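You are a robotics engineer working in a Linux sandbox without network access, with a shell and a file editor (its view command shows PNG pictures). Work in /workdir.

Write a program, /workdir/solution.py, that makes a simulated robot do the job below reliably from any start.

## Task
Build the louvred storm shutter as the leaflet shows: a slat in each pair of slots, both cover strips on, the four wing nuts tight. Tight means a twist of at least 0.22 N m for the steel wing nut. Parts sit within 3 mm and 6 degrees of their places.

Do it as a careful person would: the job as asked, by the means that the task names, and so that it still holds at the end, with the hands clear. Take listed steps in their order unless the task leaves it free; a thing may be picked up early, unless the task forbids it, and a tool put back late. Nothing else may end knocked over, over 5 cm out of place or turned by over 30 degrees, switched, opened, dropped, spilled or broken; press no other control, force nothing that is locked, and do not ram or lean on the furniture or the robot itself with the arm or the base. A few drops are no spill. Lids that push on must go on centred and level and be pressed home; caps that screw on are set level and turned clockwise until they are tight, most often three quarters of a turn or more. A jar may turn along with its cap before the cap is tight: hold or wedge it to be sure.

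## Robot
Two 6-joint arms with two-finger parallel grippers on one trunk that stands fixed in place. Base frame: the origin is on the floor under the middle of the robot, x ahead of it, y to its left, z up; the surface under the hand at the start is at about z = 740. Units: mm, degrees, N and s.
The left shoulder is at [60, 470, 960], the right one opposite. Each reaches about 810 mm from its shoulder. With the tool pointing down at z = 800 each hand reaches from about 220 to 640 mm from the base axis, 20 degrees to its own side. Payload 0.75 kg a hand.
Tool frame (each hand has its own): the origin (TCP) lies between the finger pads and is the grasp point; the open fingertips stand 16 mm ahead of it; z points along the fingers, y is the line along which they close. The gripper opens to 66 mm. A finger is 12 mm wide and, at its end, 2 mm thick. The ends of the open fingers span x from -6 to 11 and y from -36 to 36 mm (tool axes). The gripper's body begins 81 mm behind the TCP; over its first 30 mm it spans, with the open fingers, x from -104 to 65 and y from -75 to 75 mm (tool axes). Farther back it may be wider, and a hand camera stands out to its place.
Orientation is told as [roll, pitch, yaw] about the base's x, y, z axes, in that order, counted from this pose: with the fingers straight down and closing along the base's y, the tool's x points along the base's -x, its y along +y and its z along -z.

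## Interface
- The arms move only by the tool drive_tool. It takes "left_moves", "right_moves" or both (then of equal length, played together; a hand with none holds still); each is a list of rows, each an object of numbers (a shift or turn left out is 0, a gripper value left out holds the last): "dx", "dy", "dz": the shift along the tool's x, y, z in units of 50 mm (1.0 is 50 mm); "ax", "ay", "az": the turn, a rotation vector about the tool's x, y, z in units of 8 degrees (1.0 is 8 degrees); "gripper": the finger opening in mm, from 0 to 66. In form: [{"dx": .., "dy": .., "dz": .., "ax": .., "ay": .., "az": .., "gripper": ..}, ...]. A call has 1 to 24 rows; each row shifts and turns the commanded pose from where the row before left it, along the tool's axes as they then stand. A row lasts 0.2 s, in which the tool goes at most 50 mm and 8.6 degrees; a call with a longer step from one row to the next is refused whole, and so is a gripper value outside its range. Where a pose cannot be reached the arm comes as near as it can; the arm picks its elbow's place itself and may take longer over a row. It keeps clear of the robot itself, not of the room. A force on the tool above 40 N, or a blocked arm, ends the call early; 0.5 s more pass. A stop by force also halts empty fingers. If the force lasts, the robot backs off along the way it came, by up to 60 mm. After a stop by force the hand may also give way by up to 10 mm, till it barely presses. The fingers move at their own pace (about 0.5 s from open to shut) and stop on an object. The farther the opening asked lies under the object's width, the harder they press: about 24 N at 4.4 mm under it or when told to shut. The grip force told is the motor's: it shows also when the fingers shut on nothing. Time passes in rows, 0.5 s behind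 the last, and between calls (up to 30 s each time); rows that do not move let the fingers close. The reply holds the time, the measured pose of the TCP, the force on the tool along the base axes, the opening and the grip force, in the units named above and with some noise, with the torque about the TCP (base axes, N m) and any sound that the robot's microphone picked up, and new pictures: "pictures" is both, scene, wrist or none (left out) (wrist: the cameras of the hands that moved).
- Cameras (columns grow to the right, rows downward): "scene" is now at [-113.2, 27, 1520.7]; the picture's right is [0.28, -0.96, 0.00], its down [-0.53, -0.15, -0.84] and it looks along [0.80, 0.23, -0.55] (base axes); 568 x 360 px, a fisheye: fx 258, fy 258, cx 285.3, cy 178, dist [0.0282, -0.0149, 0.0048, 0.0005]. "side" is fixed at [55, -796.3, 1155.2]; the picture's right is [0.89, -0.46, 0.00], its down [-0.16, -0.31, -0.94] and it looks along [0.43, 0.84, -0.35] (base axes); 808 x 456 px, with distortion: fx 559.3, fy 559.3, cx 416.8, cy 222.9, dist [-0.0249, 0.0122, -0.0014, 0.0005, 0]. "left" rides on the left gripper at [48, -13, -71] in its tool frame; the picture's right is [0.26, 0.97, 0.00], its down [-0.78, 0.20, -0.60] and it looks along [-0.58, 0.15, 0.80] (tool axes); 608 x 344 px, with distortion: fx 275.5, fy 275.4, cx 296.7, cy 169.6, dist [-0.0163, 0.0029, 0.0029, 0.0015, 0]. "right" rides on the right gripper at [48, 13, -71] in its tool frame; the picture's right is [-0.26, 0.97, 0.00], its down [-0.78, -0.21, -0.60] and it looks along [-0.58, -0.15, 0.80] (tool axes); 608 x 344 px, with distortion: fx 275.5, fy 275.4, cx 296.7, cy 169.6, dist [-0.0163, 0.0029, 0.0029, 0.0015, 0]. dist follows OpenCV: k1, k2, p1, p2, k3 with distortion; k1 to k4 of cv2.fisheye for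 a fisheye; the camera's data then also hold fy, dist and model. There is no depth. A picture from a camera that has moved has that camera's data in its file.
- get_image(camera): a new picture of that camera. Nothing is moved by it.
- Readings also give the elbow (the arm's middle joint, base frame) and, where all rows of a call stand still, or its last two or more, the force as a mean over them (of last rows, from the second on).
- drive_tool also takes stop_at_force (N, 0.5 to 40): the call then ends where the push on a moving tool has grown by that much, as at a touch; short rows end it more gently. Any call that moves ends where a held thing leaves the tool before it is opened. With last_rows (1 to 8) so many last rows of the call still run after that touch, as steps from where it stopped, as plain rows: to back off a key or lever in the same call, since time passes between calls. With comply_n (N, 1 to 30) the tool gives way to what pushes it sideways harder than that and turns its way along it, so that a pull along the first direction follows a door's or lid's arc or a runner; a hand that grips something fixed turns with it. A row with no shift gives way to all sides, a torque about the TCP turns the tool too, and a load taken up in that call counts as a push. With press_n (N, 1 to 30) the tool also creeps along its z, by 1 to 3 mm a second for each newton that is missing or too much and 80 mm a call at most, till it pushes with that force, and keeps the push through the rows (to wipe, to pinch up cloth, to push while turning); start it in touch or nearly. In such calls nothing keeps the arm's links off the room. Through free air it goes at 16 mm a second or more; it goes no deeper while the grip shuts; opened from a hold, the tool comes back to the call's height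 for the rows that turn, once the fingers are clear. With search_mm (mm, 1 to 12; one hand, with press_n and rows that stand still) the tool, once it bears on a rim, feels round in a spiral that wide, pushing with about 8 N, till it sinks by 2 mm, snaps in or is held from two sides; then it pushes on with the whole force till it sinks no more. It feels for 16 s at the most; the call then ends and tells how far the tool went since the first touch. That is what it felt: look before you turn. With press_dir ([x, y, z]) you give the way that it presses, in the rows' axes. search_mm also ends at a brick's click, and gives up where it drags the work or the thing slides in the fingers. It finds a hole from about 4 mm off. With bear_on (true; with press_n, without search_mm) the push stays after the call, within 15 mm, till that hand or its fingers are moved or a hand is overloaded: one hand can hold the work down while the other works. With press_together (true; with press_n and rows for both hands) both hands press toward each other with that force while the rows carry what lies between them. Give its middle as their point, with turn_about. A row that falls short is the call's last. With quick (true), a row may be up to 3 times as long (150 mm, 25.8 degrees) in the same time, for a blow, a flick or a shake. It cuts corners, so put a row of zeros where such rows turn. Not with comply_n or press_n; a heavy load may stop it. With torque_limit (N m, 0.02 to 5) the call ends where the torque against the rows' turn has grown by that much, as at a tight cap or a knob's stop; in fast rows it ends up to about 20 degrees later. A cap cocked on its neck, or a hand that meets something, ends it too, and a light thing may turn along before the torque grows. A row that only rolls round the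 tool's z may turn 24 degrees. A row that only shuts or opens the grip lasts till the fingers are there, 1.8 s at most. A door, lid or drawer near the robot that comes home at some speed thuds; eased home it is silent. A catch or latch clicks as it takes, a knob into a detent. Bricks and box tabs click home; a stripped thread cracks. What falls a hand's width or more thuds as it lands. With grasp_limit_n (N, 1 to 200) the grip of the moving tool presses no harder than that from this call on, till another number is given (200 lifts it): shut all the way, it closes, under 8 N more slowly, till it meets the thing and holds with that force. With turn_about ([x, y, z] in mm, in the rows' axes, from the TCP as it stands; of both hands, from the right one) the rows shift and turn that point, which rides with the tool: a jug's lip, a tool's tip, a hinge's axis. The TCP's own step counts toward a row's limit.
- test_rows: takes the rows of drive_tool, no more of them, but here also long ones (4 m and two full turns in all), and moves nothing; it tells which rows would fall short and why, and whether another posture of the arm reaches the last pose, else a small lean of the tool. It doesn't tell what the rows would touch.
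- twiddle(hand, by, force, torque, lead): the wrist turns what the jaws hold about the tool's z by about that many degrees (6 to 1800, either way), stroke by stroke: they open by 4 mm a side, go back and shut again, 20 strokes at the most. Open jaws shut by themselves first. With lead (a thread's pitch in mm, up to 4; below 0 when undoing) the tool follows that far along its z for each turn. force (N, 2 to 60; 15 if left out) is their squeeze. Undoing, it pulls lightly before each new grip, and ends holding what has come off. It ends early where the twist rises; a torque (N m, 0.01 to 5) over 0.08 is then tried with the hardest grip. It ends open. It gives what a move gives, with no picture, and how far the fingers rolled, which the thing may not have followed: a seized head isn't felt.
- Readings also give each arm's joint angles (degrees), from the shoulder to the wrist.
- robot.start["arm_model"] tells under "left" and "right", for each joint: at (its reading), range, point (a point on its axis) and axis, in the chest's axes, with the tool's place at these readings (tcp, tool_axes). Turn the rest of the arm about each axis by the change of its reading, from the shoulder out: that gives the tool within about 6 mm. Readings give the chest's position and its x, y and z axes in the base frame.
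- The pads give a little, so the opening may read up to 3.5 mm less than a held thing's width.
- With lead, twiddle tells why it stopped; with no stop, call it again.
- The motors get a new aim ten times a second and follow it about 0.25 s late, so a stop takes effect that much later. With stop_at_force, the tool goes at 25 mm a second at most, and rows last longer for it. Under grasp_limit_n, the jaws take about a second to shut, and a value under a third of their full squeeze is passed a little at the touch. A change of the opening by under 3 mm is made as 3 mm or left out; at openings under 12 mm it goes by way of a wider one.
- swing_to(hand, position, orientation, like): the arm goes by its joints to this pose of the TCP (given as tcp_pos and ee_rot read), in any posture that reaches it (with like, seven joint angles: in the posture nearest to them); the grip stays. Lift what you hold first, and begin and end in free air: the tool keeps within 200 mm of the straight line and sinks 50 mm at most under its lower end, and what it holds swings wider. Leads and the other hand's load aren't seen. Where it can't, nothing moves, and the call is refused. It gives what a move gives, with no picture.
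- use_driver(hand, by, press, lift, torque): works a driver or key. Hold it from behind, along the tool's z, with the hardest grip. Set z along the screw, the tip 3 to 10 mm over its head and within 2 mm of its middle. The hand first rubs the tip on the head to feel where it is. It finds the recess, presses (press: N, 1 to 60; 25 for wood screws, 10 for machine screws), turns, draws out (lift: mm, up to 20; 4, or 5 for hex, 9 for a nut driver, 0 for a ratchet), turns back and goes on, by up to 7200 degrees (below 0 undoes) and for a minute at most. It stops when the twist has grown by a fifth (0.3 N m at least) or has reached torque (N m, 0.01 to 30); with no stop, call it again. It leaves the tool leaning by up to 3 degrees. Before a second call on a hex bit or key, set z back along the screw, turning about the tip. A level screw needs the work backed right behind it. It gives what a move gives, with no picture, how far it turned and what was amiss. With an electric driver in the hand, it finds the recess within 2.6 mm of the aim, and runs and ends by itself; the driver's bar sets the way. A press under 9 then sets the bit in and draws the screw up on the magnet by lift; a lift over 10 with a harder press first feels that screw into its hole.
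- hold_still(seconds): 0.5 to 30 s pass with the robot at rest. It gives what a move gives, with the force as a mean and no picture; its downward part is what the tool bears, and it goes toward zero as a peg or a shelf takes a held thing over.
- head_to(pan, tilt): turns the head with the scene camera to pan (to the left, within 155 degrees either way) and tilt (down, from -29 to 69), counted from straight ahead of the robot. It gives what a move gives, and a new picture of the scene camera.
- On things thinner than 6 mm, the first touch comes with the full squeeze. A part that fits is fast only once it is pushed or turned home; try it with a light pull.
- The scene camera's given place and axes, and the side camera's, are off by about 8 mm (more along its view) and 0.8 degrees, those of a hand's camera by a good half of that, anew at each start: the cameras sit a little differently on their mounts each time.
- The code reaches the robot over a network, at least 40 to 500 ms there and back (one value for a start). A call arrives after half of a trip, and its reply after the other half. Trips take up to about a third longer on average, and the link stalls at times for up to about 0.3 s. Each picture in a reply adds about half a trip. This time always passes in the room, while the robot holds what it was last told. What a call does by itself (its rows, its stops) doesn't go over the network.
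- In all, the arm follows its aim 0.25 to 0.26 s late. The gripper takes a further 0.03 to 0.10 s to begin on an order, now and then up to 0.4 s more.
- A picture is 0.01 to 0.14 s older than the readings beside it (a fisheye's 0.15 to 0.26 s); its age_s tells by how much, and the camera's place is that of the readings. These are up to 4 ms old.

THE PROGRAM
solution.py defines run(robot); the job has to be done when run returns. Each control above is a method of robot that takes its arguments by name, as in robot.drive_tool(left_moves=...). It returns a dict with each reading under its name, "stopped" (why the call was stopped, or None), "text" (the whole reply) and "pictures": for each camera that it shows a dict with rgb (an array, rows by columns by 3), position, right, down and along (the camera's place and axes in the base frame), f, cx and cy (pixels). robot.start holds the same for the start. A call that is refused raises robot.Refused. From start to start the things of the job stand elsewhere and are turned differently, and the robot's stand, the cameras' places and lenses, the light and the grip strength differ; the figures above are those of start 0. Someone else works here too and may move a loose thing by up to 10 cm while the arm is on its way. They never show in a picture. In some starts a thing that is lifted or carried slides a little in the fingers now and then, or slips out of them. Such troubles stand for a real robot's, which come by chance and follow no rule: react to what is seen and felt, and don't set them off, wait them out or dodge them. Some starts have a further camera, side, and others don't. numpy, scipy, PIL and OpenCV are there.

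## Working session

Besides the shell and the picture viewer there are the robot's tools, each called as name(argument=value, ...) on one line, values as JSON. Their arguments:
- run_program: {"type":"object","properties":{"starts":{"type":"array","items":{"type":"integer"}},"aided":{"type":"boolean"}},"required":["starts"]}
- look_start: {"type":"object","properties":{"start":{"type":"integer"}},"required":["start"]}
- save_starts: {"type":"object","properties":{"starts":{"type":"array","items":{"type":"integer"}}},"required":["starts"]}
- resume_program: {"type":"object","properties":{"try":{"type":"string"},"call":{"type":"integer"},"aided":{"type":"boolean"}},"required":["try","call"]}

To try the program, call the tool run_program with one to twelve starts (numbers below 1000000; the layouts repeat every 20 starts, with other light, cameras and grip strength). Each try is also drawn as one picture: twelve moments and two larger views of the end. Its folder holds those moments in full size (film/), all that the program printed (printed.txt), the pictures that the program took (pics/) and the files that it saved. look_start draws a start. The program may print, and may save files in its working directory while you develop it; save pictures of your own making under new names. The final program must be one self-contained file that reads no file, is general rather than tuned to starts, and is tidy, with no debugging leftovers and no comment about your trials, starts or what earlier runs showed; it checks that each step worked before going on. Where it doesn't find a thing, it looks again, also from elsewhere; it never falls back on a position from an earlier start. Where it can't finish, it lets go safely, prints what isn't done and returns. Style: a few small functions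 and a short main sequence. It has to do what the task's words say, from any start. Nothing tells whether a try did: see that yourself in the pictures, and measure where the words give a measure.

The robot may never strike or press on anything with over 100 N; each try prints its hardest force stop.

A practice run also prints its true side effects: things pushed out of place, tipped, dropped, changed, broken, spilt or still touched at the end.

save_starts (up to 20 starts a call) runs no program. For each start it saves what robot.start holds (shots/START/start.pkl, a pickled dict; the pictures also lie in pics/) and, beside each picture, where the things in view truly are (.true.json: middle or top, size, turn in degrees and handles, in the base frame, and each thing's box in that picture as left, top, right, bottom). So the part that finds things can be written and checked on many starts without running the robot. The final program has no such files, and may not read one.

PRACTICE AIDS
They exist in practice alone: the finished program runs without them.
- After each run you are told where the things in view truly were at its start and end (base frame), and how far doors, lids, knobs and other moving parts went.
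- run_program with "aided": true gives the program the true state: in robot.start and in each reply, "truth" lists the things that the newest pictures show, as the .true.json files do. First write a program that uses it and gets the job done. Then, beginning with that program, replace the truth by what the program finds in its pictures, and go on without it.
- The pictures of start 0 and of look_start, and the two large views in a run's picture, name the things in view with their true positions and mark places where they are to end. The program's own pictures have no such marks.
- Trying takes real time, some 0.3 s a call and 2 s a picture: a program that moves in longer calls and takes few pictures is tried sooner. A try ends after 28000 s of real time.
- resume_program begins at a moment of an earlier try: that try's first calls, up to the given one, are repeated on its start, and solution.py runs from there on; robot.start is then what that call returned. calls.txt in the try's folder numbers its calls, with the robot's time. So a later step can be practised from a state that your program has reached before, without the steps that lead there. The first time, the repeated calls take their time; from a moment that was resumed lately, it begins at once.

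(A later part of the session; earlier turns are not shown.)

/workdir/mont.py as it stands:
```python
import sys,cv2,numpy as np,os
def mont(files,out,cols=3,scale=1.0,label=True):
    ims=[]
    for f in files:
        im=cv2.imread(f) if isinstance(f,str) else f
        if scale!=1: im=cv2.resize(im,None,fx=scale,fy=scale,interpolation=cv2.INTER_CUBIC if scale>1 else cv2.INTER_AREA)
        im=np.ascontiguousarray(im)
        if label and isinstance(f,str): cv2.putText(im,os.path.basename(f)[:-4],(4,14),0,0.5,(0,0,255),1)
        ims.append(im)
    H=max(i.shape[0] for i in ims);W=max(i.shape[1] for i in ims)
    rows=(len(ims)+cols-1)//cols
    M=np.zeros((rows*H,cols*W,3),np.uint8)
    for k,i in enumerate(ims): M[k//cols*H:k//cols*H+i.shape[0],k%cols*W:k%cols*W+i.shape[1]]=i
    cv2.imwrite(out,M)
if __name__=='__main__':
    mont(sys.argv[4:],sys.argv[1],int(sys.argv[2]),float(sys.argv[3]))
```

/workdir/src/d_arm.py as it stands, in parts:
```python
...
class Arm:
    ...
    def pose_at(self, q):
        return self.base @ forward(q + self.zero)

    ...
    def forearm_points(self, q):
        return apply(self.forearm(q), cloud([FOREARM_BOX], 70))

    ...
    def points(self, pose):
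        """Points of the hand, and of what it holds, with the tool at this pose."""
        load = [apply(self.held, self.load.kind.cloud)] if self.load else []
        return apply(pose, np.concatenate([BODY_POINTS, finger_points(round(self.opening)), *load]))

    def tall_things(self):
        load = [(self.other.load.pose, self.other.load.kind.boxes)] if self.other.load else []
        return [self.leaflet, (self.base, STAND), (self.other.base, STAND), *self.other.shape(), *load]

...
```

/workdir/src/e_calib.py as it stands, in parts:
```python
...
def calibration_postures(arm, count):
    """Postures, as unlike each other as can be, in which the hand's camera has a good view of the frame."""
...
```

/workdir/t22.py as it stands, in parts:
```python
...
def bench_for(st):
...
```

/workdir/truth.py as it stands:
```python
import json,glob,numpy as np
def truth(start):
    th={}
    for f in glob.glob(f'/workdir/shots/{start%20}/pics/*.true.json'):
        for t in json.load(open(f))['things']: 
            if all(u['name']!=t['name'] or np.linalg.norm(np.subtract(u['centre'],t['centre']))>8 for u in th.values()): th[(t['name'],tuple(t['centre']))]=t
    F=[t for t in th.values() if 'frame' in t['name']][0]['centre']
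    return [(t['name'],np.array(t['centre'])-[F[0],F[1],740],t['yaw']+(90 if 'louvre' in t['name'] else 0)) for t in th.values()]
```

```bash
cd /workdir && cat src/f_bench.py
```

```text
# ---------------------------------------------------------------- the kinds of part, and the ways to hold them


class Grip:
    """The tool's pose on a part, which it reaches along the part's z, and the width that the fingers meet."""

    def __init__(self, pose, width, spare, cost):
        self.pose, self.width, self.opening, self.cost = pose, width, width + spare, cost


class Kind(Model):
    """A kind of part; each of its rests is a pose in which it may lie, with the height at which it shows."""

    def __init__(self, name, edges, boxes, colour, step, grips, rests):
        super().__init__(edges, boxes, colour, step)
        self.name, self.rests, self.cloud = name, rests, cloud(boxes)
        roomy = [grip for grip in grips if gap(apply(grip.pose, BODY_POINTS), [(np.eye(4), boxes)]) > 6]
        self.grips = sorted(roomy, key=lambda grip: grip.cost)

    def apart(self, pose, other):
        return norm(apply(pose, self.cloud) - apply(other, self.cloud), axis=1).max()


def leaning_grips(place, offsets, leans, width, spare, cost=0):
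    """Grips whose fingertips end at the level of place, moved along its x and leaning about its y."""
    return [Grip(place @ shift(offset, 0, 5 * abs(np.sin(np.radians(lean)))) @ turn(flip * Z) @ turn(lean * Y) @ FINGERTIP, width, spare,
                 cost + abs(offset) / 25 + abs(lean) / 12 + (lean < 0))
            for offset in offsets for lean in leans for flip in (0, 180)]


def both_ways(*values):
    return [0, *values, *(-value for value in values)]


SLAT = Kind("slat", slat_edges(), [((-99, -3.5, -24), (99, 3.5, 24))], WHITE, 3,
            leaning_grips(shift(z=7), both_ways(20, 40, 60, 75), both_ways(10, 20, 30, 38), 7, 10), [(shift(z=32), 56)])
STRIP = Kind("cover strip", strip_edges(), [((-184, -18, 0), (184, 18, 12))], YELLOW, 4,
             leaning_grips(shift(z=2.5), both_ways(25, 50, 75), both_ways(12, 24, 33, 41), 36, 12), [(shift(), 12)])
NUT = Kind("wing nut", nut_edges(), NUT_BOXES, STEEL, 2,
           [grip for skew in both_ways(12) for grip in leaning_grips(turn(skew * Z) @ shift(z=2), [0], both_ways(*range(7, 43, 7)), 17, 12, abs(skew) / 6)]
           + leaning_grips(turn(90 * Z) @ shift(z=7), [0], both_ways(14, 28, 42), 38, 12, 5), [(shift(), 13)])


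class Part:
    def __init__(self, kind, pose):
        self.kind, self.pose = kind, pose


# ---------------------------------------------------------------- the bench


def stencil(kind, rest, step):
    """A part seen from above, with a border that counts against it."""
    corners = [apply(rest, box)[:, :2] for box in kind.boxes]
    cells = grid(*np.outer((-1, 1), (np.abs(corners).max((0, 1)) // step + 5) * step), step)
    shape = np.any([((cells >= box.min(0)) & (cells <= box.max(0))).all(1) for box in corners], 0)
    shape = shape.reshape(len(set(cells[:, 0])), -1).astype(np.float32)
    border = cv2.dilate(shape, np.ones((9, 9))) - cv2.dilate(shape, np.ones((3, 3)))
    return shape - border * shape.sum() / border.sum() * (2.5 if kind is NUT else 1)


def colour_of(kind, view):
    """How much each pixel looks like this kind of part."""
    blue, bright = view.against_table()
    grey = (blue > 0.22) & (blue < 1.1)
    looks = {SLAT: grey * np.exp(bright).clip(0, 2.2) / 2, STRIP: blue < -0.45, NUT: grey & (bright > -0.4)}[kind]
    return (looks * (view.covered == 0)).astype(np.float32)


class Bench:
    """The arms, the frame, the loose parts and those that are built in."""

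    def __init__(self, robot):
        self.arms = self.left, self.right = Arm(robot, "left"), Arm(robot, "right")
        self.left.other, self.right.other = self.right, self.left
        self.frame, self.loose, self.built = np.eye(4), [], []

    def things(self, but=None):
        """All that is known to lie on the table."""
        parts = [(part.pose, part.kind.boxes) for part in self.loose if part is not but]
        return parts + [(self.frame @ part.pose, part.kind.boxes) for part in self.built if part is not but] + [(self.frame, FRAME_BARS)]

    def suits(self, arm, pose, opening, but=None):
        """Whether the arm reaches this pose and the hand has room there; the fingertips need less of it."""
        if arm.slack(pose) < 1.5:
            return False
        studs = [((x - 9, y - 9, 0), (x + 9, y + 9, STUD_TOP)) for x, y in STUDS]
        things = self.things(but) + [arm.leaflet, (arm.base, STAND)]
        body, fingers = apply(pose, BODY_POINTS), apply(pose, finger_points(round(opening)))
        return (body[:, 2].min() > 10 and fingers[:, 2].min() > 0.5
                and gap(body, things + [(self.frame, studs)]) > 8 and gap(fingers, things) > 1)

    def screens(self, arm, but=None):
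        """What may hide a thing from this hand's camera."""
        return self.things(but) + arm.other.shape()

    def viewpoint(self, arm, part, again, slant):
        """A pose of the tool from which its camera sees both ends of a part as large as can be; again from elsewhere."""
        random, lens, kind, found = np.random.default_rng(again), arm.lens, part.kind, []
        edges = [apply(part.pose, kind.points + k * kind.along) for k in (0, 1)]

        def worth(sizes):
            return min((sizes * (kind.crosswise + 0.05))[kind.points[:, 0] * side > 0].sum() for side in (1, -1))

        for _ in range(20000):
            way, tilt, far, roll, nod, pan = random.uniform((-180, 0, 150, -180, -22, -15), (180, slant, 260 + np.ptp(kind.points[:, 0]), 180, 8, 15))
            lens.pose = shift(*part.pose[:3, 3]) @ turn(way * Z) @ turn(tilt * Y) @ shift(z=far) @ DOWN @ turn(roll * Z) @ turn((nod, pan, 0))
            tool = lens.pose @ inv(arm.mount)
            if arm.slack(tool) > 4 and not (again and norm((tool @ arm.mount - arm.pose @ arm.mount)[:3, 3]) < 90):
                pixels, ease = [lens.project(points) for points in edges], 1 - abs(arm.joints_for(tool) - arm.q).max() / 600
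                found.append((ease * lens.inside(pixels[0], 40) * norm(pixels[1] - pixels[0], axis=1), tool))
            if len(found) > 500:
                break
        things = self.things() + [(part.pose, kind.boxes), arm.leaflet, (arm.base, STAND)] + (arm.other.shape() if arm.other.load else [])
        best, choice = 0, None
        for sizes, tool in sorted(found, key=lambda item: -worth(item[0])):
            points, lens.pose = np.r_[arm.points(tool), arm.forearm_points(arm.joints_for(tool))], tool @ arm.mount
            if worth(sizes) > best and points[:, 2].min() > 40 and gap(points, things) > 45:
                seen, _ = kind.visible(lens, part.pose, self.screens(arm, part) + [(tool, finger_boxes(54))])
                if worth(sizes * seen) > best:
                    best, choice = worth(sizes * seen), tool
        if choice is None:
            raise Failed(f"the {arm.name} hand finds no place to look from")
        return choice

    def view(self, arm, part, again=0, slant=70):
        arm.open()
        arm.travel(self.viewpoint(arm, part, again, slant))
        return arm.look()

    def follow_frame(self, arm, view):
        """The frame has a little play between its corner blocks; this finds where it now lies."""
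        load = [(arm.other.load.pose, arm.other.load.kind.boxes)] if arm.other.load else []
        fit = FRAME.fit([view], shift(*self.frame[:2, 3]) @ turn(heading(self.frame[:2, 0]) * Z), (1, 1, 0.3, 0.05, 0.05, 0.3), (4, 2.5, 2),
                        self.screens(arm) + load)
        note("frame", untwist(fit.pose), fit.hits, fit.share)
        if fit.share > 0.4:
            self.frame = fit.pose

    def nearer_arm(self, pose):
        return min(self.arms, key=lambda arm: norm(arm.base[:2, 3] - pose[:2, 3]))

    def sweep(self):
        """Pictures of the whole table."""
        views = []
        for arm in self.arms:
            for out, pitch, headings in ((290, 25, range(-85, 36, 30)), (470, 12, range(24, -73, -24))):
                for angle in headings:
                    place = shift(*arm.base[:2, 3], 250) @ turn(angle * arm.side * Z) @ shift(out)
                    arm.travel(place @ turn(pitch * Y) @ DOWN)
                    views.append(arm.look())
        return views

    def detect(self, views, kind):
        """The parts of this kind that the pictures show, the surest first."""
        low, high, step = np.array([max(self.left.base[0, 3] + 100, -290), -650]), (400, 630), 2
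        colours, found = [colour_of(kind, view) for view in views], []
        taken = self.things() + [self.left.leaflet]
        for rest, height in kind.rests:
            peaks = best_places(mosaic(views, colours, low, high, height, step), stencil(kind, rest, step), range(-90, 90, 15 if kind is NUT else 2))
            peaks = [(score, shift(*(low + step * cell)) @ turn(yaw * Z) @ rest) for score, cell, yaw in peaks if score > 0.15]
            for score, pose in [peak for peak in peaks if gap(peak[1][None, :3, 3], taken) > 5][:20]:
                near = sorted(views, key=lambda view: (not view.shows(pose[:3, 3]), norm(view.pose[:3, 3] - pose[:3, 3])))[:4]
                fit = kind.fit(near, pose, (9, 9, 0, 0, 0, 8), (5, 3, 2.5, 2), self.things(), about=inv(rest))
                found.append((score * fit.share, fit.pose))
        parts = []
        for sureness, pose in sorted(found, key=lambda item: -item[0]):
            if sureness > 0.22 and all(norm(pose[:3, 3] - part.pose[:3, 3]) > 15 for part in parts):
                parts.append(Part(kind, pose))
        return parts

    def survey(self):
        views, self.loose = self.sweep(), []
        for kind in (SLAT, STRIP, NUT):
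            self.loose += self.detect(views, kind)
```

```bash
cd /workdir && cat src/g_handling.py src/h_steps.py src/z_main.py
```

```text
# ---------------------------------------------------------------- taking parts and passing them on
# A path is a list of poses that a part passes through, with a cost; a way is an arm and a grip for a path.

Path = namedtuple("Path", "poses cost part", defaults=(0, None))
Way = namedtuple("Way", "cost arm grip path")
RELAYS = {STRIP: [shift(x, 0, FRAME_TOP) @ turn(yaw * Z) for x in (-55, -20, 15) for yaw in (90, -90)],
          NUT: [shift(-108, y, STRIP_TOP) @ turn(yaw * Z) for y in (-40, 0, 40) for yaw in range(0, 360, 20)]}


def approach(part, height=60):
    return Path([part.pose @ shift(z=height), part.pose], 0, part)


def ways(bench, paths, options, margin=3, limit=np.inf):
    """The easier ways in which these options, each an arm and a grip, can follow a path; the easiest comes first."""
    found = []
    for path in paths:
        for arm, grip in options:
            slack = arm.slack(path.poses[-1] @ grip.pose)
            if slack > margin and (slack := min(arm.slack(pose @ grip.pose) for pose in path.poses)) > margin:
                found.append(Way(path.cost + grip.cost + 12 / slack, arm, grip, path))
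    for way in sorted(found, key=lambda way: way.cost):
        if way.cost < limit and all(bench.suits(way.arm, pose @ way.grip.pose, way.grip.opening, way.path.part) for pose in way.path.poses):
            limit = min(limit, way.cost + 4)
            yield way


def all_options(arms, kind):
    return [(arm, grip) for arm in arms for grip in kind.grips]


def options_of(found):
    return list({(way.arm, way.grip): None for way in found})


def present_hold(arm):
    return [(arm, Grip(inv(arm.held), arm.opening, 10, 0))]


def close_on(arm, part, grip):
    """Goes in on a part from above it, shuts the fingers and checks that they hold it."""
    goal, tips = part.pose @ grip.pose, [(3.5, y, 16) for y in (-grip.width / 2, grip.width / 2)]
    arm.grip(grip.opening)
    arm.line(part.pose @ shift(z=26) @ grip.pose)
    arm.settle(part.pose @ shift(z=26) @ grip.pose, 1.5, tips, part.pose[:3, 2])
    arm.line(part.pose @ shift(z=1) @ grip.pose, step=4)
    note("down", untwist(inv(goal) @ arm.pose), arm.force)
    if arm.miss(goal, tips) > 8:
        raise Failed(f"the fingers do not get round the {part.kind.name}")
    arm.settle(goal, 0.9, tips, tries=6)
    off = untwist(inv(goal) @ arm.pose)
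    arm.grip(0)
    note("grip", part.kind.name, arm.name, off, arm.opening, arm.grip_force, arm.force)
    if not -4.5 < arm.opening - grip.width < 2.5:
        raise Failed(f"the fingers miss the {part.kind.name}")
    arm.load, arm.held = part, inv(grip.pose @ twist(off * (1, 0, 1, 0, 1, 0)))


def steady(arm, pose, tolerance):
    """Takes the held part straight to a pose, and settles it there."""
    ends = arm.load.kind.cloud[[arm.load.kind.cloud[:, 0].argmin(), arm.load.kind.cloud[:, 0].argmax()]]
    arm.line(pose @ inv(arm.held))
    return arm.settle(pose @ inv(arm.held), tolerance, apply(arm.held, ends), pose[:3, 2])


def let_go(arm, back=45):
    """Opens the fingers a little and draws them off the part, along its z."""
    away = arm.load.pose @ shift(z=back) @ inv(arm.held)
    arm.load = None
    arm.grip(arm.opening + 10)
    arm.line(away)


def pick(bench, way):
    """Has a last look at a loose part, and lifts it."""
    arm, grip, part = way.arm, way.grip, way.path.part
    arm.open()
    arm.travel(way.path.poses[0] @ grip.pose)
    view = arm.look()
    fit = part.kind.fit([view], part.pose, (2, 2, 0, 0, 0, 3), (7, 4, 3, 2.5), bench.things(part))
    sketch(view, [(part.kind, fit.pose)])
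    note("last look", part.kind.name, untwist(inv(part.pose) @ fit.pose), fit.hits, fit.overall, "grip", untwist(grip.pose @ inv(FINGERTIP)), way.cost)
    part.pose = fit.pose
    close_on(arm, part, grip)
    bench.loose.remove(part)
    under_the_stand = arm.base[0, 3] + STAND[0][1][0] + 25 - apply(part.pose, part.kind.cloud)[:, 0].min()
    arm.line(shift(z=24) @ arm.pose, step=6)
    if under_the_stand > 0:
        arm.line(shift(under_the_stand) @ arm.pose)


def check_hold(bench, arm):
    """Finds, with the other hand's camera, how the part lies in the fingers; a surprise has to show in two views."""
    part, views = arm.load, []
    for again in range(4):
        views = [*views[-1:], bench.view(arm.other, part, again)]
        arm.read(arm.other.reply)
        fit = part.kind.search(views, part.pose, (6, 0.6, 4, 1, 4, 0.4), 30, reaches=(16, 10, 6, 4, 2.5, 2),
                               screens=bench.screens(arm.other), about=inv(arm.held))
        note("hold", part.kind.name, arm.name, untwist(arm.held @ inv(part.pose) @ fit.pose @ inv(arm.held)), fit.hits, fit.share, fit.overall)
        sketch(views[-1], [(part.kind, fit.pose)])
        if fit.share > 0.55 and (again or part.kind.apart(fit.pose, part.pose) < 4):
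            part.pose, arm.held = fit.pose, inv(arm.pose) @ fit.pose
            return views[-1]
    raise Failed(f"the {part.kind.name} is not to be seen in the hand")


def meeting(giver, wanted):
    """A pose for the giver's slat at which the other hand can take its free edge, that edge's side, and the grip."""
    taker, random, found = giver.other, np.random.default_rng(0), []
    plans = [(way.cost, way.grip, taker.joints_for(way.path.poses[0] @ way.grip.pose)) for way in wanted if way.arm is taker]
    plans = plans or [(grip.cost, grip, taker.rest_posture) for grip in SLAT.grips]
    middle = (giver.base[:3, 3] + taker.base[:3, 3]) / 2
    for trial in range(12000):
        place, (roll, pitch, yaw) = random.uniform((220, -90, -50), (360, 90, 60)), random.uniform((-60, -70, -90), (60, 70, 90))
        tool = shift(*(middle + place)) @ turn(yaw * Z) @ turn(pitch * Y) @ turn((roll - 60 * giver.side) * X) @ turn(trial * 180 * Z) @ DOWN
        pose, (cost, grip, then) = tool @ giver.held, plans[random.integers(min(len(plans), 4 + trial // 300))]
        if giver.slack(tool) < 6 or giver.slack(pose @ shift(z=45) @ inv(giver.held)) < 6:
            continue
        for side in (turn(180 * X), turn(180 * Y)):
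            theirs = [pose @ side @ shift(z=back) @ grip.pose for back in (0, 55)]
            if (slack := min(giver.slack(tool), *(taker.slack(p) for p in theirs))) > 6:
                hand = [(tool, HAND_BODY + finger_boxes(20)), (giver.forearm(giver.joints_for(tool)), [FOREARM_BOX])]
                points = np.r_[giver.points(tool), taker.points(theirs[0])]
                if (gap(apply(theirs[0], BODY_POINTS), hand) > 25 and points[:, 2].min() > CRUISE + 5
                        and gap(points, [giver.leaflet, (giver.base, STAND), (taker.base, STAND)]) > 35):
                    travel = abs(giver.joints_for(tool) - giver.q).max() + abs(taker.joints_for(theirs[0]) - then).max()
                    found.append((cost + 30 / slack + travel / 40, pose, side, grip))
        if len(found) > 40:
            break
    if not found:
        raise Failed("the hands find no place to meet")
    return min(found, key=lambda item: item[0])[1:]


def hand_over(bench, giver, wanted):
    """Passes a slat to the other hand, in a grip for one of the wanted ways if that hand has any."""
    taker, part = giver.other, giver.load
    pose, side, grip = meeting(giver, wanted)
    note("meet", giver.joints_for(pose @ inv(giver.held)).round(), taker.joints_for(pose @ side @ grip.pose).round(), untwist(grip.pose @ inv(FINGERTIP)).round())
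    giver.travel(pose @ inv(giver.held))
    giver.settle(pose @ inv(giver.held), 4)
    check_hold(bench, giver)
    offered = Part(SLAT, part.pose @ side)
    taker.travel(offered.pose @ shift(z=55) @ grip.pose)
    close_on(taker, offered, grip)
    let_go(giver)


def put_down(bench, arm, wanted):
    """Lays a part where a hand can take it again in one of the wanted grips."""
    part = arm.load
    layings = ways(bench, [approach(Part(part.kind, pose), 40) for pose in RELAYS[part.kind]], present_hold(arm), 1.5)
    plans = [(way.cost + then.cost, way) for way in layings for then in itertools.islice(ways(bench, [way.path], wanted), 1)]
    if not plans:
        raise Failed(f"there is no place to lay the {part.kind.name} for another grip")
    above, place = (bench.frame @ pose for pose in min(plans, key=lambda plan: plan[0])[1].path.poses)
    arm.travel(above @ inv(arm.held))
    check_hold(bench, arm)
    steady(arm, place @ shift(z=6), 1.5)
    arm.line(place @ shift(z=-1) @ inv(arm.held), step=3)
    note("laid", untwist(inv(place) @ part.pose), arm.force)
    let_go(arm)
    part.pose[2] = place[2]
    bench.loose.append(part)


def bring(bench, kind, paths):
    """Gets a part into a hand that can take it along one of the paths; returns that way."""
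    good = list(ways(bench, paths, all_options(bench.arms, kind)))
    if not good:
        raise Failed(f"no hand reaches the place of the {kind.name}")
    for _ in range(6):
        arm = next((arm for arm in bench.arms if arm.load), None)
        if arm is None:
            sources = [approach(part) for part in bench.loose if part.kind is kind]
            way = next(ways(bench, sources, options_of(good)), None) or next(ways(bench, sources, all_options(bench.arms, kind)), None)
            if way is None:
                raise Failed(f"no {kind.name} is within reach")
            pick(bench, way)
        elif way := next(ways(bench, paths, present_hold(arm), 1.5, good[0].cost + 6), None):
            return way
        elif kind is SLAT:
            hand_over(bench, arm, good)
        else:
            put_down(bench, arm, options_of(good))
    raise Failed(f"no grip on the {kind.name} suits its place")


def line_up(bench, kind, paths):
    """Brings a part to the start of one of the paths, with its lie in the fingers measured; returns the arm and the path's poses."""
    for _ in range(3):
        way = bring(bench, kind, paths)
        arm = way.arm
        arm.travel(way.path.poses[0] @ inv(arm.held))
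        arm.settle(way.path.poses[0] @ inv(arm.held), 4)
        bench.follow_frame(arm.other, check_hold(bench, arm))
        if any(ways(bench, [way.path], present_hold(arm), 1)):
            return arm, [bench.frame @ pose for pose in way.path.poses]
    raise Failed(f"the {kind.name} keeps sliding in the fingers")


# ---------------------------------------------------------------- the steps


def carry(arm, *poses, step=3):
    arm.line(*(pose @ inv(arm.held) for pose in poses), step=step)
    note("carry", untwist(inv(poses[-1]) @ arm.load.pose), arm.force)


def is_seated(bench, part, spread, slant):
    """Whether a part shows within 2.5 mm of its place in the frame."""
    for again in range(2):
        arm = bench.nearer_arm(part.pose)
        view = bench.view(arm, part, again, slant)
        bench.follow_frame(arm, view)
        fit = part.kind.fit([view], bench.frame @ part.pose, spread, (6, 4, 2.5, 2), bench.screens(arm, part))
        note("seated", part.kind.name, untwist(inv(bench.frame @ part.pose) @ fit.pose), fit.hits, fit.overall)
        sketch(view, [(part.kind, fit.pose)])
        if fit.overall > 0.6 and part.kind.apart(fit.pose, bench.frame @ part.pose) < 2.5:
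            return True
    return False


def release_home(bench, arm, seat, depth, spread, slant):
    """Lets the held part slide to its seat, and helps it with the shut fingers if it sticks."""
    part, way = Part(arm.load.kind, seat), arm.load.pose
    pushed = shift(*(bench.frame @ seat - way)[:3, 3]) @ way
    above, home = (pushed @ shift(z=depth + z) @ inv(arm.held) for z in (45, -3))
    let_go(arm)
    bench.built.append(part)
    for _ in range(3):
        if is_seated(bench, part, spread, slant):
            return
        note("NOT SEATED")
        arm.grip(0)
        arm.travel(above)
        arm.settle(above, 1)
        arm.line(home, above, step=4)
    bench.built.remove(part)
    raise Failed(f"the {part.kind.name} does not sit in its place")


def slat_paths(seat):
    """One end dips into its slot and leans on the slot's end; then the other end follows. The fingers stop short of the seat."""
    def at(end, aside, back, tilt):
        corner = shift(99 * end, 0, -24)
        return seat @ shift(aside * end, -0.3, back) @ corner @ turn(tilt * end * Y) @ inv(corner)

    return [Path([at(end, *stage) @ turn(flip * Z) for stage in ((-2.5, 90, 3.5), (-2.5, 60, 3.5), (-2.5, 46, 3.5), (4, 46, 3.5), (3.5, 44, 0), (1, short, 0))], short - 25)
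            for end in (1, -1) for short in (25, 30, 35) for flip in (0, 180)]


def strip_paths(x):
    """A strip that the arm cannot reach when level is rolled towards the robot."""
    return [Path([shift(x, 0, STUD_TOP + z) @ turn(-roll * Y) @ turn(yaw * Z) for z in (20, 3, -6 if roll else -19)], roll)
            for roll in (0, 6, 12, 17, 22) for yaw in (90, -90)]


def fit_slat(bench, slot):
    seat = shift(0, slot, 23.3) @ turn(45 * X)
    arm, (start, mouth, dipped, leaning, level, end) = line_up(bench, SLAT, slat_paths(seat))
    ok = steady(arm, mouth, 1)
    note("mouth", ok, untwist(inv(mouth) @ arm.load.pose))
    for stage in ((dipped,), (leaning, level), (end,)):
        carry(arm, *stage, step=2.5)
        if SLAT.apart(arm.load.pose, stage[-1]) > 9:
            break
    else:
        check_hold(bench, arm)
        note("in", untwist(inv(end) @ arm.load.pose))
        if SLAT.apart(arm.load.pose, end) < 9:
            return release_home(bench, arm, seat, 17, (0.3, 0.3, 3, 0.3, 1, 0.1), 25)
    carry(arm, arm.load.pose @ shift(z=25), start, step=6)
    raise Failed("the slat does not enter its slots")


def fit_strip(bench, x):
    arm, (start, mouth, end) = line_up(bench, STRIP, strip_paths(x))
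    ok = steady(arm, mouth, 0.6)
    note("mouth", ok, untwist(inv(mouth) @ arm.load.pose), untwist(end))
    for reach in (0, 1.5, 1.5, 2.5, 2.5, 3.5):
        carry(arm, *(shift(*turn(angle * Z)[:2, 0] * reach, -10) @ mouth for angle in range(0, 360 if reach else 1, 45)), step=2.5)
        if (mouth - arm.load.pose)[2, 3] > 6.5:
            carry(arm, end)
            check_hold(bench, arm)
            note("in", untwist(inv(end) @ arm.load.pose))
            if STRIP.apart(arm.load.pose, end) < 6:
                return release_home(bench, arm, shift(x, 0, FRAME_TOP) @ turn(90 * Z), 9.5, (1, 1, 3, 3, 1, 0.3), 70)
            break
    carry(arm, shift(z=25) @ arm.load.pose, start, step=6)
    raise Failed("the cover strip does not go onto its studs")


def prepare(bench, robot):
    """Finds the frame, and then where the hands truly are."""
    for arm in bench.arms:
        arm.follow([arm.rest_posture], gripper=66)
    view, frame = find_frame(robot)
    leaflet = find_leaflet(view, frame)
    for arm in bench.arms:
        arm.base, arm.leaflet = inv(frame) @ arm.shoulder, leaflet
    for arm in bench.arms:
        calibrate(arm)
```

run_program(starts=[0,2,4,18])

```text
start 0: the program ran to its end; ended at 48 s after 33 calls; force stops 0; side effects: none; picture: runs/018_start0/film.png
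truly, at the start (base frame, mm): white louvre slat middle [446.0, 522.0, 772.0], turned -60.0 degrees; white louvre slat middle [460.0, 499.0, 772.0], turned -60.0 degrees; white louvre slat middle [473.0, 475.0, 772.0], turned -60.0 degrees; white louvre slat middle [487.0, 452.0, 772.0], turned -60.0 degrees; white louvre slat middle [500.0, 428.0, 772.0], turned -60.0 degrees; white louvre slat middle [513.0, 405.0, 772.0], turned -60.0 degrees; white louvre slat middle [527.0, 381.0, 772.0], turned -60.0 degrees; white louvre slat middle [540.0, 358.0, 772.0], turned -60.0 degrees; yellow cover strip middle [480.0, -153.0, 746.0], turned -4.0 degrees; yellow cover strip middle [485.0, -220.0, 746.0], turned 0.0 degrees; steel wing nut middle [555.0, -291.0, 750.0], turned -10.0 degrees; steel wing nut middle [505.0, -411.0, 750.0], turned 129.0 degrees; steel wing nut middle [320.0, -339.0, 750.0], turned 15.0 degrees; steel wing nut middle [314.0, -274.0, 750.0], turned 142.0 degrees; teal shutter frame middle [490.0, 100.0, 772.0], turned -90.0 degrees; wooden slat holder middle [493.0, 440.0, 751.0], turned -60.0 degrees
truly, at the end (base frame, mm): white louvre slat middle [446.0, 522.0, 772.0], turned -60.0 degrees; white louvre slat middle [460.0, 499.0, 772.0], turned -60.0 degrees; white louvre slat middle [473.0, 475.0, 772.0], turned -60.0 degrees; white louvre slat middle [487.0, 452.0, 772.0], turned -60.0 degrees; white louvre slat middle [500.0, 428.0, 772.0], turned -60.0 degrees; white louvre slat middle [513.0, 405.0, 772.0], turned -60.0 degrees; white louvre slat middle [527.0, 381.0, 772.0], turned -60.0 degrees; white louvre slat middle [540.0, 358.0, 772.0], turned -60.0 degrees; yellow cover strip middle [480.0, -153.0, 746.0], turned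 -4.0 degrees; yellow cover strip middle [485.0, -220.0, 746.0], turned 0.0 degrees; steel wing nut middle [555.0, -291.0, 750.0], turned -10.0 degrees; steel wing nut middle [505.0, -411.0, 750.0], turned 129.0 degrees; steel wing nut middle [320.0, -339.0, 750.0], turned 15.0 degrees; steel wing nut middle [314.0, -274.0, 750.0], turned 142.0 degrees; teal shutter frame middle [490.0, 100.0, 772.0], turned -90.0 degrees
EXCEPTION

start 2: the program ran to its end; ended at 22 s after 15 calls; force stops 0; side effects: none; picture: runs/018_start2/film.png
truly, at the start (base frame, mm): white louvre slat middle [509.0, 407.0, 772.0], turned -101.0 degrees; white louvre slat middle [504.0, 380.0, 772.0], turned -101.0 degrees; white louvre slat middle [498.0, 354.0, 772.0], turned -101.0 degrees; white louvre slat middle [493.0, 327.0, 772.0], turned -101.0 degrees; white louvre slat middle [488.0, 301.0, 772.0], turned -101.0 degrees; white louvre slat middle [482.0, 274.0, 772.0], turned -101.0 degrees; white louvre slat middle [477.0, 248.0, 772.0], turned -101.0 degrees; white louvre slat middle [471.0, 222.0, 772.0], turned -101.0 degrees; yellow cover strip middle [535.0, -300.0, 746.0], turned 0.0 degrees; yellow cover strip middle [514.0, -362.0, 746.0], turned 2.0 degrees; steel wing nut middle [621.0, -447.0, 750.0], turned 29.0 degrees; steel wing nut middle [483.0, -260.0, 750.0], turned -178.0 degrees; steel wing nut middle [508.0, -580.0, 750.0], turned 113.0 degrees; steel wing nut middle [553.0, -462.0, 750.0], turned -67.0 degrees; wooden slat holder middle [490.0, 314.0, 751.0], turned -101.0 degrees; teal shutter frame middle [540.0, -50.0, 772.0], turned -90.0 degrees
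truly, at the end (base frame, mm): white louvre slat middle [509.0, 407.0, 772.0], turned -101.0 degrees; white louvre slat middle [504.0, 380.0, 772.0], turned -101.0 degrees; white louvre slat middle [498.0, 354.0, 772.0], turned -101.0 degrees; white louvre slat middle [493.0, 327.0, 772.0], turned -101.0 degrees; white louvre slat middle [488.0, 301.0, 772.0], turned -101.0 degrees; white louvre slat middle [482.0, 274.0, 772.0], turned -101.0 degrees; white louvre slat middle [477.0, 248.0, 772.0], turned -101.0 degrees; white louvre slat middle [471.0, 222.0, 772.0], turned -101.0 degrees; yellow cover strip middle [535.0, -300.0, 746.0], turned 0.0 degrees; yellow cover strip middle [514.0, -362.0, 746.0], turned 2.0 degrees; steel wing nut middle [621.0, -447.0, 750.0], turned 29.0 degrees; steel wing nut middle [483.0, -260.0, 750.0], turned -178.0 degrees; steel wing nut middle [508.0, -580.0, 750.0], turned 113.0 degrees; steel wing nut middle [553.0, -462.0, 750.0], turned -67.0 degrees; wooden slat holder middle [490.0, 314.0, 751.0], turned -101.0 degrees; teal shutter frame middle [540.0, -50.0, 772.0], turned -90.0 degrees
EXCEPTION

start 4: the program ran to its end; ended at 26 s after 18 calls; force stops 0; side effects: none; picture: runs/018_start4/film.png
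truly, at the start (base frame, mm): white louvre slat middle [364.0, 506.0, 772.0], turned -80.0 degrees; white louvre slat middle [368.0, 479.0, 772.0], turned -80.0 degrees; white louvre slat middle [373.0, 452.0, 772.0], turned -80.0 degrees; white louvre slat middle [378.0, 426.0, 772.0], turned -80.0 degrees; white louvre slat middle [383.0, 399.0, 772.0], turned -80.0 degrees; white louvre slat middle [388.0, 373.0, 772.0], turned -80.0 degrees; white louvre slat middle [393.0, 346.0, 772.0], turned -80.0 degrees; white louvre slat middle [397.0, 320.0, 772.0], turned -80.0 degrees; yellow cover strip middle [393.0, -199.0, 746.0], turned -5.0 degrees; yellow cover strip middle [474.0, -282.0, 746.0], turned 3.0 degrees; steel wing nut middle [509.0, -443.0, 750.0], turned -49.0 degrees; steel wing nut middle [475.0, -368.0, 750.0], turned 113.0 degrees; steel wing nut middle [227.0, -375.0, 750.0], turned -100.0 degrees; steel wing nut middle [223.0, -282.0, 750.0], turned -170.0 degrees; teal shutter frame middle [390.0, 50.0, 772.0], turned -90.0 degrees; wooden slat holder middle [381.0, 413.0, 751.0], turned -80.0 degrees
truly, at the end (base frame, mm): white louvre slat middle [364.0, 506.0, 772.0], turned -80.0 degrees; white louvre slat middle [368.0, 479.0, 772.0], turned -80.0 degrees; white louvre slat middle [373.0, 452.0, 772.0], turned -80.0 degrees; white louvre slat middle [378.0, 426.0, 772.0], turned -80.0 degrees; white louvre slat middle [383.0, 399.0, 772.0], turned -80.0 degrees; white louvre slat middle [388.0, 373.0, 772.0], turned -80.0 degrees; white louvre slat middle [393.0, 346.0, 772.0], turned -80.0 degrees; white louvre slat middle [397.0, 320.0, 772.0], turned -80.0 degrees; yellow cover strip middle [393.0, -199.0, 746.0], turned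 -5.0 degrees; yellow cover strip middle [474.0, -282.0, 746.0], turned 3.0 degrees; steel wing nut middle [509.0, -443.0, 750.0], turned -49.0 degrees; steel wing nut middle [475.0, -368.0, 750.0], turned 113.0 degrees; steel wing nut middle [227.0, -375.0, 750.0], turned -100.0 degrees; steel wing nut middle [223.0, -282.0, 750.0], turned -170.0 degrees; teal shutter frame middle [390.0, 50.0, 772.0], turned -90.0 degrees; leaflet middle [694.0, 100.0, 873.0], turned -84.0 degrees
EXCEPTION

start 18: the program ran to its end; ended at 24 s after 15 calls; force stops 0; side effects: none; picture: runs/018_start18/film.png
truly, at the start (base frame, mm): white louvre slat middle [329.0, 371.0, 772.0], turned -95.0 degrees; white louvre slat middle [327.0, 344.0, 772.0], turned -95.0 degrees; white louvre slat middle [325.0, 317.0, 772.0], turned -95.0 degrees; white louvre slat middle [322.0, 290.0, 772.0], turned -95.0 degrees; white louvre slat middle [320.0, 263.0, 772.0], turned -95.0 degrees; white louvre slat middle [318.0, 237.0, 772.0], turned -95.0 degrees; white louvre slat middle [316.0, 210.0, 772.0], turned -95.0 degrees; white louvre slat middle [313.0, 183.0, 772.0], turned -95.0 degrees; yellow cover strip middle [366.0, -285.0, 746.0], turned 0.0 degrees; yellow cover strip middle [409.0, -518.0, 746.0], turned 0.0 degrees; steel wing nut middle [381.0, -342.0, 750.0], turned 112.0 degrees; steel wing nut middle [648.0, -335.0, 750.0], turned 103.0 degrees; steel wing nut middle [296.0, -445.0, 750.0], turned 162.0 degrees; steel wing nut middle [637.0, -254.0, 750.0], turned -164.0 degrees; teal shutter frame middle [390.0, -50.0, 772.0], turned -90.0 degrees; wooden slat holder middle [321.0, 277.0, 751.0], turned -95.0 degrees
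truly, at the end (base frame, mm): white louvre slat middle [329.0, 371.0, 772.0], turned -95.0 degrees; white louvre slat middle [327.0, 344.0, 772.0], turned -95.0 degrees; white louvre slat middle [325.0, 317.0, 772.0], turned -95.0 degrees; white louvre slat middle [322.0, 290.0, 772.0], turned -95.0 degrees; white louvre slat middle [320.0, 263.0, 772.0], turned -95.0 degrees; white louvre slat middle [318.0, 237.0, 772.0], turned -95.0 degrees; white louvre slat middle [316.0, 210.0, 772.0], turned -95.0 degrees; white louvre slat middle [313.0, 183.0, 772.0], turned -95.0 degrees; yellow cover strip middle [366.0, -285.0, 746.0], turned 0.0 degrees; yellow cover strip middle [409.0, -518.0, 746.0], turned 0.0 degrees; steel wing nut middle [381.0, -342.0, 750.0], turned 112.0 degrees; steel wing nut middle [648.0, -335.0, 750.0], turned 103.0 degrees; steel wing nut middle [296.0, -445.0, 750.0], turned 162.0 degrees; steel wing nut middle [637.0, -254.0, 750.0], turned -164.0 degrees; teal shutter frame middle [390.0, -50.0, 772.0], turned -90.0 degrees; leaflet middle [684.0, 32.0, 873.0], turned -76.0 degrees
EXCEPTION
```

```bash
cd /workdir && for s in 0 2 4 18; do echo == $s; tail -22 runs/018_start$s/log.txt | cut -c1-330; tail -3 runs/018_start$s/trace.txt; done
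```

```text
== 0
[3] leaflet [216.45 -58.37  -6.57] 0.81
[33] Traceback (most recent call last):
  File "solution.py", line 13, in run
    prepare(b,robot); b.survey()
    ~~~~~~~^^^^^^^^^
  File "/workdir/src/z_main.py", line 12, in prepare
    calibrate(arm)
    ~~~~~~~~~^^^^^
  File "/workdir/src/e_calib.py", line 99, in calibrate
    arm.travel(arm.pose_at(q))
    ~~~~~~~~~~^^^^^^^^^^^^^^^^
  File "/workdir/src/d_arm.py", line 221, in travel
    for q in self.route(start, self.rest_posture if pose is None else self.raised(pose)):
             ~~~~~~~~~~^^^^^^^^^^^^^^^^^^^^^^^^^^^^^^^^^^^^^^^^^^^^^^^^^^^^^^^^^^^^^^^^^
  File "/workdir/src/d_arm.py", line 212, in route
    raise Failed(f"the {self.name} arm finds no free way")
core.Failed: the left arm finds no free way

[25] l n11 gNone q[-36.41 22.69 87.94 -31.45 48.46 -83.31] e[-0.22 -0.68 0.66 0.52 0.1 0.05] p[-62.1 -18. 202.1] low177 F[-1.1 1.9 0.6] M[0.0, 0.02, -0.04] o66.0
[28] l n6 gNone q[-32.49 47.27 46.51 -28.92 82.23 -51.05] e[-0.27 -0.85 0.72 -0.05 -0.13 -0.49] p[ -8.5 -29.9 185.5] low159 F[-4.2 2.5 -0.7] M[-0.02, 0.04, 0.05] o66.0
[31] l n7 gNone q[ -76.37 30.82 62.67 24.93 68.28 -110.14] e[-0.07 1.03 -0.73 -0.79 0.25 0.51] p[-231.8 -175.1 256.5] low226 F[ 0. -5.2 1.2] M[0.03, 0.0, 0.01] o66.0
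== 2
[3] leaflet [236.37  66.71  -5.31] 1.67
[15] Traceback (most recent call last):
  File "solution.py", line 13, in run
    prepare(b,robot); b.survey()
    ~~~~~~~^^^^^^^^^
  File "/workdir/src/z_main.py", line 12, in prepare
    calibrate(arm)
    ~~~~~~~~~^^^^^
  File "/workdir/src/e_calib.py", line 99, in calibrate
    arm.travel(arm.pose_at(q))
    ~~~~~~~~~~^^^^^^^^^^^^^^^^
  File "/workdir/src/d_arm.py", line 221, in travel
    for q in self.route(start, self.rest_posture if pose is None else self.raised(pose)):
             ~~~~~~~~~~^^^^^^^^^^^^^^^^^^^^^^^^^^^^^^^^^^^^^^^^^^^^^^^^^^^^^^^^^^^^^^^^^
  File "/workdir/src/d_arm.py", line 212, in route
    raise Failed(f"the {self.name} arm finds no free way")
core.Failed: the left arm finds no free way

[7] l n6 gNone q[-47.69 19.37 82.09 -11.63 50.53 -10.17] e[ 0.21 -0.63 0.93 -0.48 0.09 0.41] p[-130.6 86. 250.4] low223 F[-2.3 2.9 -0.4] M[-0.01, 0.01, -0.03] o66.0
[10] l n11 gNone q[-69.89 -1.98 113.06 39.58 88.56 8.35] e[ 0.34 0.64 -0.61 -0.44 -0.09 -0.08] p[-257.6 292.3 268.6] low237 F[ 1. -3.1 0.4] M[-0.04, -0.01, 0.04] o66.0
[13] l n5 gNone q[-60.93 -7.45 128.81 45.3 46.07 -8.62] e[-0.67 0.83 -0.69 -0.35 0.84 0.3 ] p[-217.5 260.6 210.5] low176 F[ 2.1 -1.9 -0.3] M[0.02, 0.0, 0.03] o66.0
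== 4
[3] leaflet [211.52  42.45   5.66] 1.71
[18] Traceback (most recent call last):
  File "solution.py", line 13, in run
    prepare(b,robot); b.survey()
    ~~~~~~~^^^^^^^^^
  File "/workdir/src/z_main.py", line 12, in prepare
    calibrate(arm)
    ~~~~~~~~~^^^^^
  File "/workdir/src/e_calib.py", line 99, in calibrate
    arm.travel(arm.pose_at(q))
    ~~~~~~~~~~^^^^^^^^^^^^^^^^
  File "/workdir/src/d_arm.py", line 221, in travel
    for q in self.route(start, self.rest_posture if pose is None else self.raised(pose)):
             ~~~~~~~~~~^^^^^^^^^^^^^^^^^^^^^^^^^^^^^^^^^^^^^^^^^^^^^^^^^^^^^^^^^^^^^^^^^
  File "/workdir/src/d_arm.py", line 212, in route
    raise Failed(f"the {self.name} arm finds no free way")
core.Failed: the left arm finds no free way

[10] l n5 gNone q[-71.8 5.68 116.82 33.35 68.71 7.4 ] e[ 0.45 0.92 -0.82 -0.56 0.19 0.6 ] p[-149.7 157.2 181.4] low152 F[ 1.1 -2.4 -0.8] M[0.03, 0.02, 0.01] o66.0
[13] l n7 gNone q[-37.75 -20.69 139.19 67.08 30.03 53.12] e[ 0.11 0.53 -0.13 0.09 -0.13 -0.09] p[-17.7 290.9 261.8] low233 F[ 1. -1.9 -0.5] M[0.0, -0.04, 0.03] o66.0
[16] l n12 gNone q[-63.84 22.85 105.26 74.2 25.73 120.86] e[-0.19 -0.43 0.77 0.3 0.27 -1.09] p[-34.2 -12.7 158.6] low131 F[-0.7 1.9 0.5] M[-0.04, 0.02, 0.02] o66.0
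== 18
[3] leaflet [196.82  53.05  14.14] 1.42
[15] Traceback (most recent call last):
  File "solution.py", line 13, in run
    prepare(b,robot); b.survey()
    ~~~~~~~^^^^^^^^^
  File "/workdir/src/z_main.py", line 12, in prepare
    calibrate(arm)
    ~~~~~~~~~^^^^^
  File "/workdir/src/e_calib.py", line 99, in calibrate
    arm.travel(arm.pose_at(q))
    ~~~~~~~~~~^^^^^^^^^^^^^^^^
  File "/workdir/src/d_arm.py", line 221, in travel
    for q in self.route(start, self.rest_posture if pose is None else self.raised(pose)):
             ~~~~~~~~~~^^^^^^^^^^^^^^^^^^^^^^^^^^^^^^^^^^^^^^^^^^^^^^^^^^^^^^^^^^^^^^^^^
  File "/workdir/src/d_arm.py", line 212, in route
    raise Failed(f"the {self.name} arm finds no free way")
core.Failed: the left arm finds no free way

[7] l n3 gNone q[-49.49 50.37 30.74 -33.51 100.58 -34.58] e[ 0.02 -1.01 1.05 0.24 -0.44 0.17] p[-43.4 23. 244.5] low215 F[-3. 3. -1.3] M[-0.02, -0.04, 0.0] o66.0
[10] l n7 gNone q[-62.89 34.21 65.43 -8.56 78.42 -78.46] e[ 0.23 0.7 0.02 -0.4 -0.32 0.32] p[-109.5 39.1 187. ] low169 F[ 1.7 -3.1 0.2] M[0.0, 0.0, -0.02] o66.0
[13] l n8 gNone q[ -59.33 22.56 82.87 -9.26 32.99 -121.94] e[-0.33 0.84 -0.15 -0.05 0.08 0.55] p[-34.6 -3.5 246.4] low217 F[ 2.1 -3.1 -0.4] M[0.02, 0.02, 0.0] o66.0
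```

```bash
cd /workdir && cat t22.py && cat t20.py
```

```text
# offline: which ways exist in each layout
import dev,pickle,sys,time,json,glob; c=dev.load(); from core import *
from truth import truth
def bench_for(st):
    class R: start=pickle.load(open(f'shots/{st}/start.pkl','rb'))
    b=Bench(R); T=truth(st)
    F=[t for f in glob.glob(f'shots/{st}/pics/*.true.json') for t in json.load(open(f))['things'] if 'frame' in t['name']][0]['centre']
    for a in b.arms: a.base=shift(-F[0],-F[1],-740)@a.shoulder; a.q=a.rest_posture
    for n,p,yaw in T:
        k=SLAT if 'louvre' in n else STRIP if 'strip' in n else NUT if 'nut' in n else None
        if k: b.loose.append(Part(k,shift(p[0],p[1])@turn(yaw*Z)@k.rests[0][0]))
    return b,F
def plan(b,kind,paths):
    opts=all_options(b.arms,kind); src=[approach(p) for p in b.loose if p.kind is kind]
    pl=list(ways(b,paths,opts))
    if not pl: return 'NONE',None
    w=next(ways(b,src,options_of(pl)),None)
    if w:
        p=[x for x in pl if x.arm is w.arm and x.grip is w.grip][0]
        return f'{w.arm.name[0]}{p.cost:.0f}/{pl[0].arm.name[0]}{pl[0].cost:.0f}'+(f'r{p.path.cost}' if p.path.cost else ''),w.path.part
    w=next(ways(b,src,opts),None)
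    if not w: return 'NOPICK',None
    return f'{w.arm.name[0]}{w.cost:.0f}>{pl[0].arm.name[0]}{pl[0].cost:.0f}'+(f'r{pl[0].path.cost}' if pl[0].path.cost else ''),w.path.part
if __name__=='__main__':
  for st in map(int,sys.argv[1:]):
    b,F=bench_for(st); out=[]; t=time.time()
    for slot in SLOTS:
        seat = shift(0, slot, 23.3) @ turn(45 * X)
        s,p=plan(b,SLAT,slat_paths(seat)); out.append(s)
        if p: b.loose.remove(p)
        b.built.append(Part(SLAT,seat))
    for x in (108,-108):
        s,p=plan(b,STRIP,strip_paths(x)); out.append('| '+s)
        if p: b.loose.remove(p)
    print(st,F[:2],' '.join(out),f'{time.time()-t:.0f}s',flush=True)
import json,cv2
from mont import mont
def pic(f):
    j=json.load(open(f[:-3]+'json')); p=dict(j); p['rgb']=cv2.imread(f)[...,::-1].copy(); p.setdefault('f',j.get('fx')); return p
```

```bash
cd /workdir && export OMP_NUM_THREADS=1 OPENBLAS_NUM_THREADS=1 && cat > t25.py <<'E'
from t22 import *
for st in (0,2,4,18):
    b,F=bench_for(st)
    for a in b.arms:
        for q in calibration_postures(a,16):
            pts=np.r_[a.points(a.pose_at(q)),a.forearm_points(q)]
            g=[round(gap(pts,[t])) for t in a.tall_things()]
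            if min(g)<25: print(st,a.name,q.round(),g,[round(gap(pts,[(a.base,[bx])])) for bx in STAND], round(gap(a.forearm_points(q),[(a.base,STAND)])))
E
python t25.py
```

```text
0 left [-84.   2. 145.  85.  54.  -5.] [435, 0, 0, 658, 635] [31, 83, 335, 0] 26
0 left [-82.  49.  62.  49.  60. 161.] [388, 0, 0, 380, 374] [54, 175, 546, 0] 0
0 right [  74.   16.  100.  -59.   49. -128.] [391, 20, 20, 472, 480] [117, 175, 20, 414] 20
0 right [ 75.  -7. 137. -64.  47.  28.] [426, 14, 14, 597, 567] [79, 109, 14, 290] 14
0 right [ 80.  39.  77. -46.  89.  20.] [401, 0, 0, 408, 405] [46, 167, 0, 512] 0
0 right [ 77.  54.  48. -32.  37. 146.] [403, 11, 11, 309, 364] [113, 180, 11, 559] 11
0 right [ 82.  24.  84. -56.  50. 136.] [462, 0, 0, 386, 385] [139, 176, 0, 459] 0
2 left [-79.  37.  73.  45.  83. -32.] [446, 0, 0, 383, 389] [67, 167, 509, 0] 0
2 left [ -79.   25.   95.   56.   53. -156.] [452, 0, 0, 455, 449] [68, 173, 456, 0] 0
2 right [ 80.  38.  72. -48.  79.  49.] [452, 0, 0, 372, 377] [71, 169, 0, 513] 0
2 right [  73.   26.   88.  -54.   49. -128.] [411, 24, 24, 440, 450] [93, 168, 24, 458] 24
4 left [ -74.   50.   50.   24.   56. -162.] [279, 24, 24, 346, 378] [100, 173, 548, 24] 24
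4 left [-78.  38.  62.  50.  81. 138.] [308, 0, 0, 396, 370] [133, 169, 515, 0] 0
4 right [ 75.  42.  56. -23.  39. 120.] [336, 15, 15, 306, 351] [143, 169, 15, 528] 15
4 right [ 78.  -2. 134. -54.  61.  35.] [339, 0, 0, 600, 572] [60, 113, 0, 317] 1
4 right [ 74.  56.  31. -25. 114. -59.] [317, 22, 22, 341, 348] [96, 187, 22, 565] 22
4 right [  73.   33.   83.  -60.   50. -129.] [257, 24, 24, 425, 440] [80, 162, 24, 484] 24
18 left [ -74.   21.   89.   21.   40. -128.] [359, 20, 20, 416, 430] [101, 175, 436, 20] 20
18 left [ -77.   49.   50.   42.   63. -156.] [287, 7, 7, 346, 359] [107, 176, 549, 7] 7
18 left [-80.  15. 119.  55.  62. -13.] [317, 0, 0, 539, 518] [33, 152, 403, 0] 0
18 left [-76.  30.  81.  57.  48. 138.] [295, 12, 12, 395, 420] [111, 167, 476, 12] 12
18 right [ 76.  31.  79. -52.  86. -27.] [295, 12, 12, 423, 409] [116, 167, 12, 482] 12
18 right [ 71. -20. 152. -57.  57.  31.] [339, 23, 72, 697, 663] [60, 23, 72, 220] 50
18 right [ 78.  45.  50. -45.  71. 163.] [301, 2, 2, 347, 353] [130, 175, 2, 542] 2
18 right [  74.   36.   59.  -40.   88. -161.] [299, 20, 20, 410, 385] [151, 167, 20, 508] 20
```

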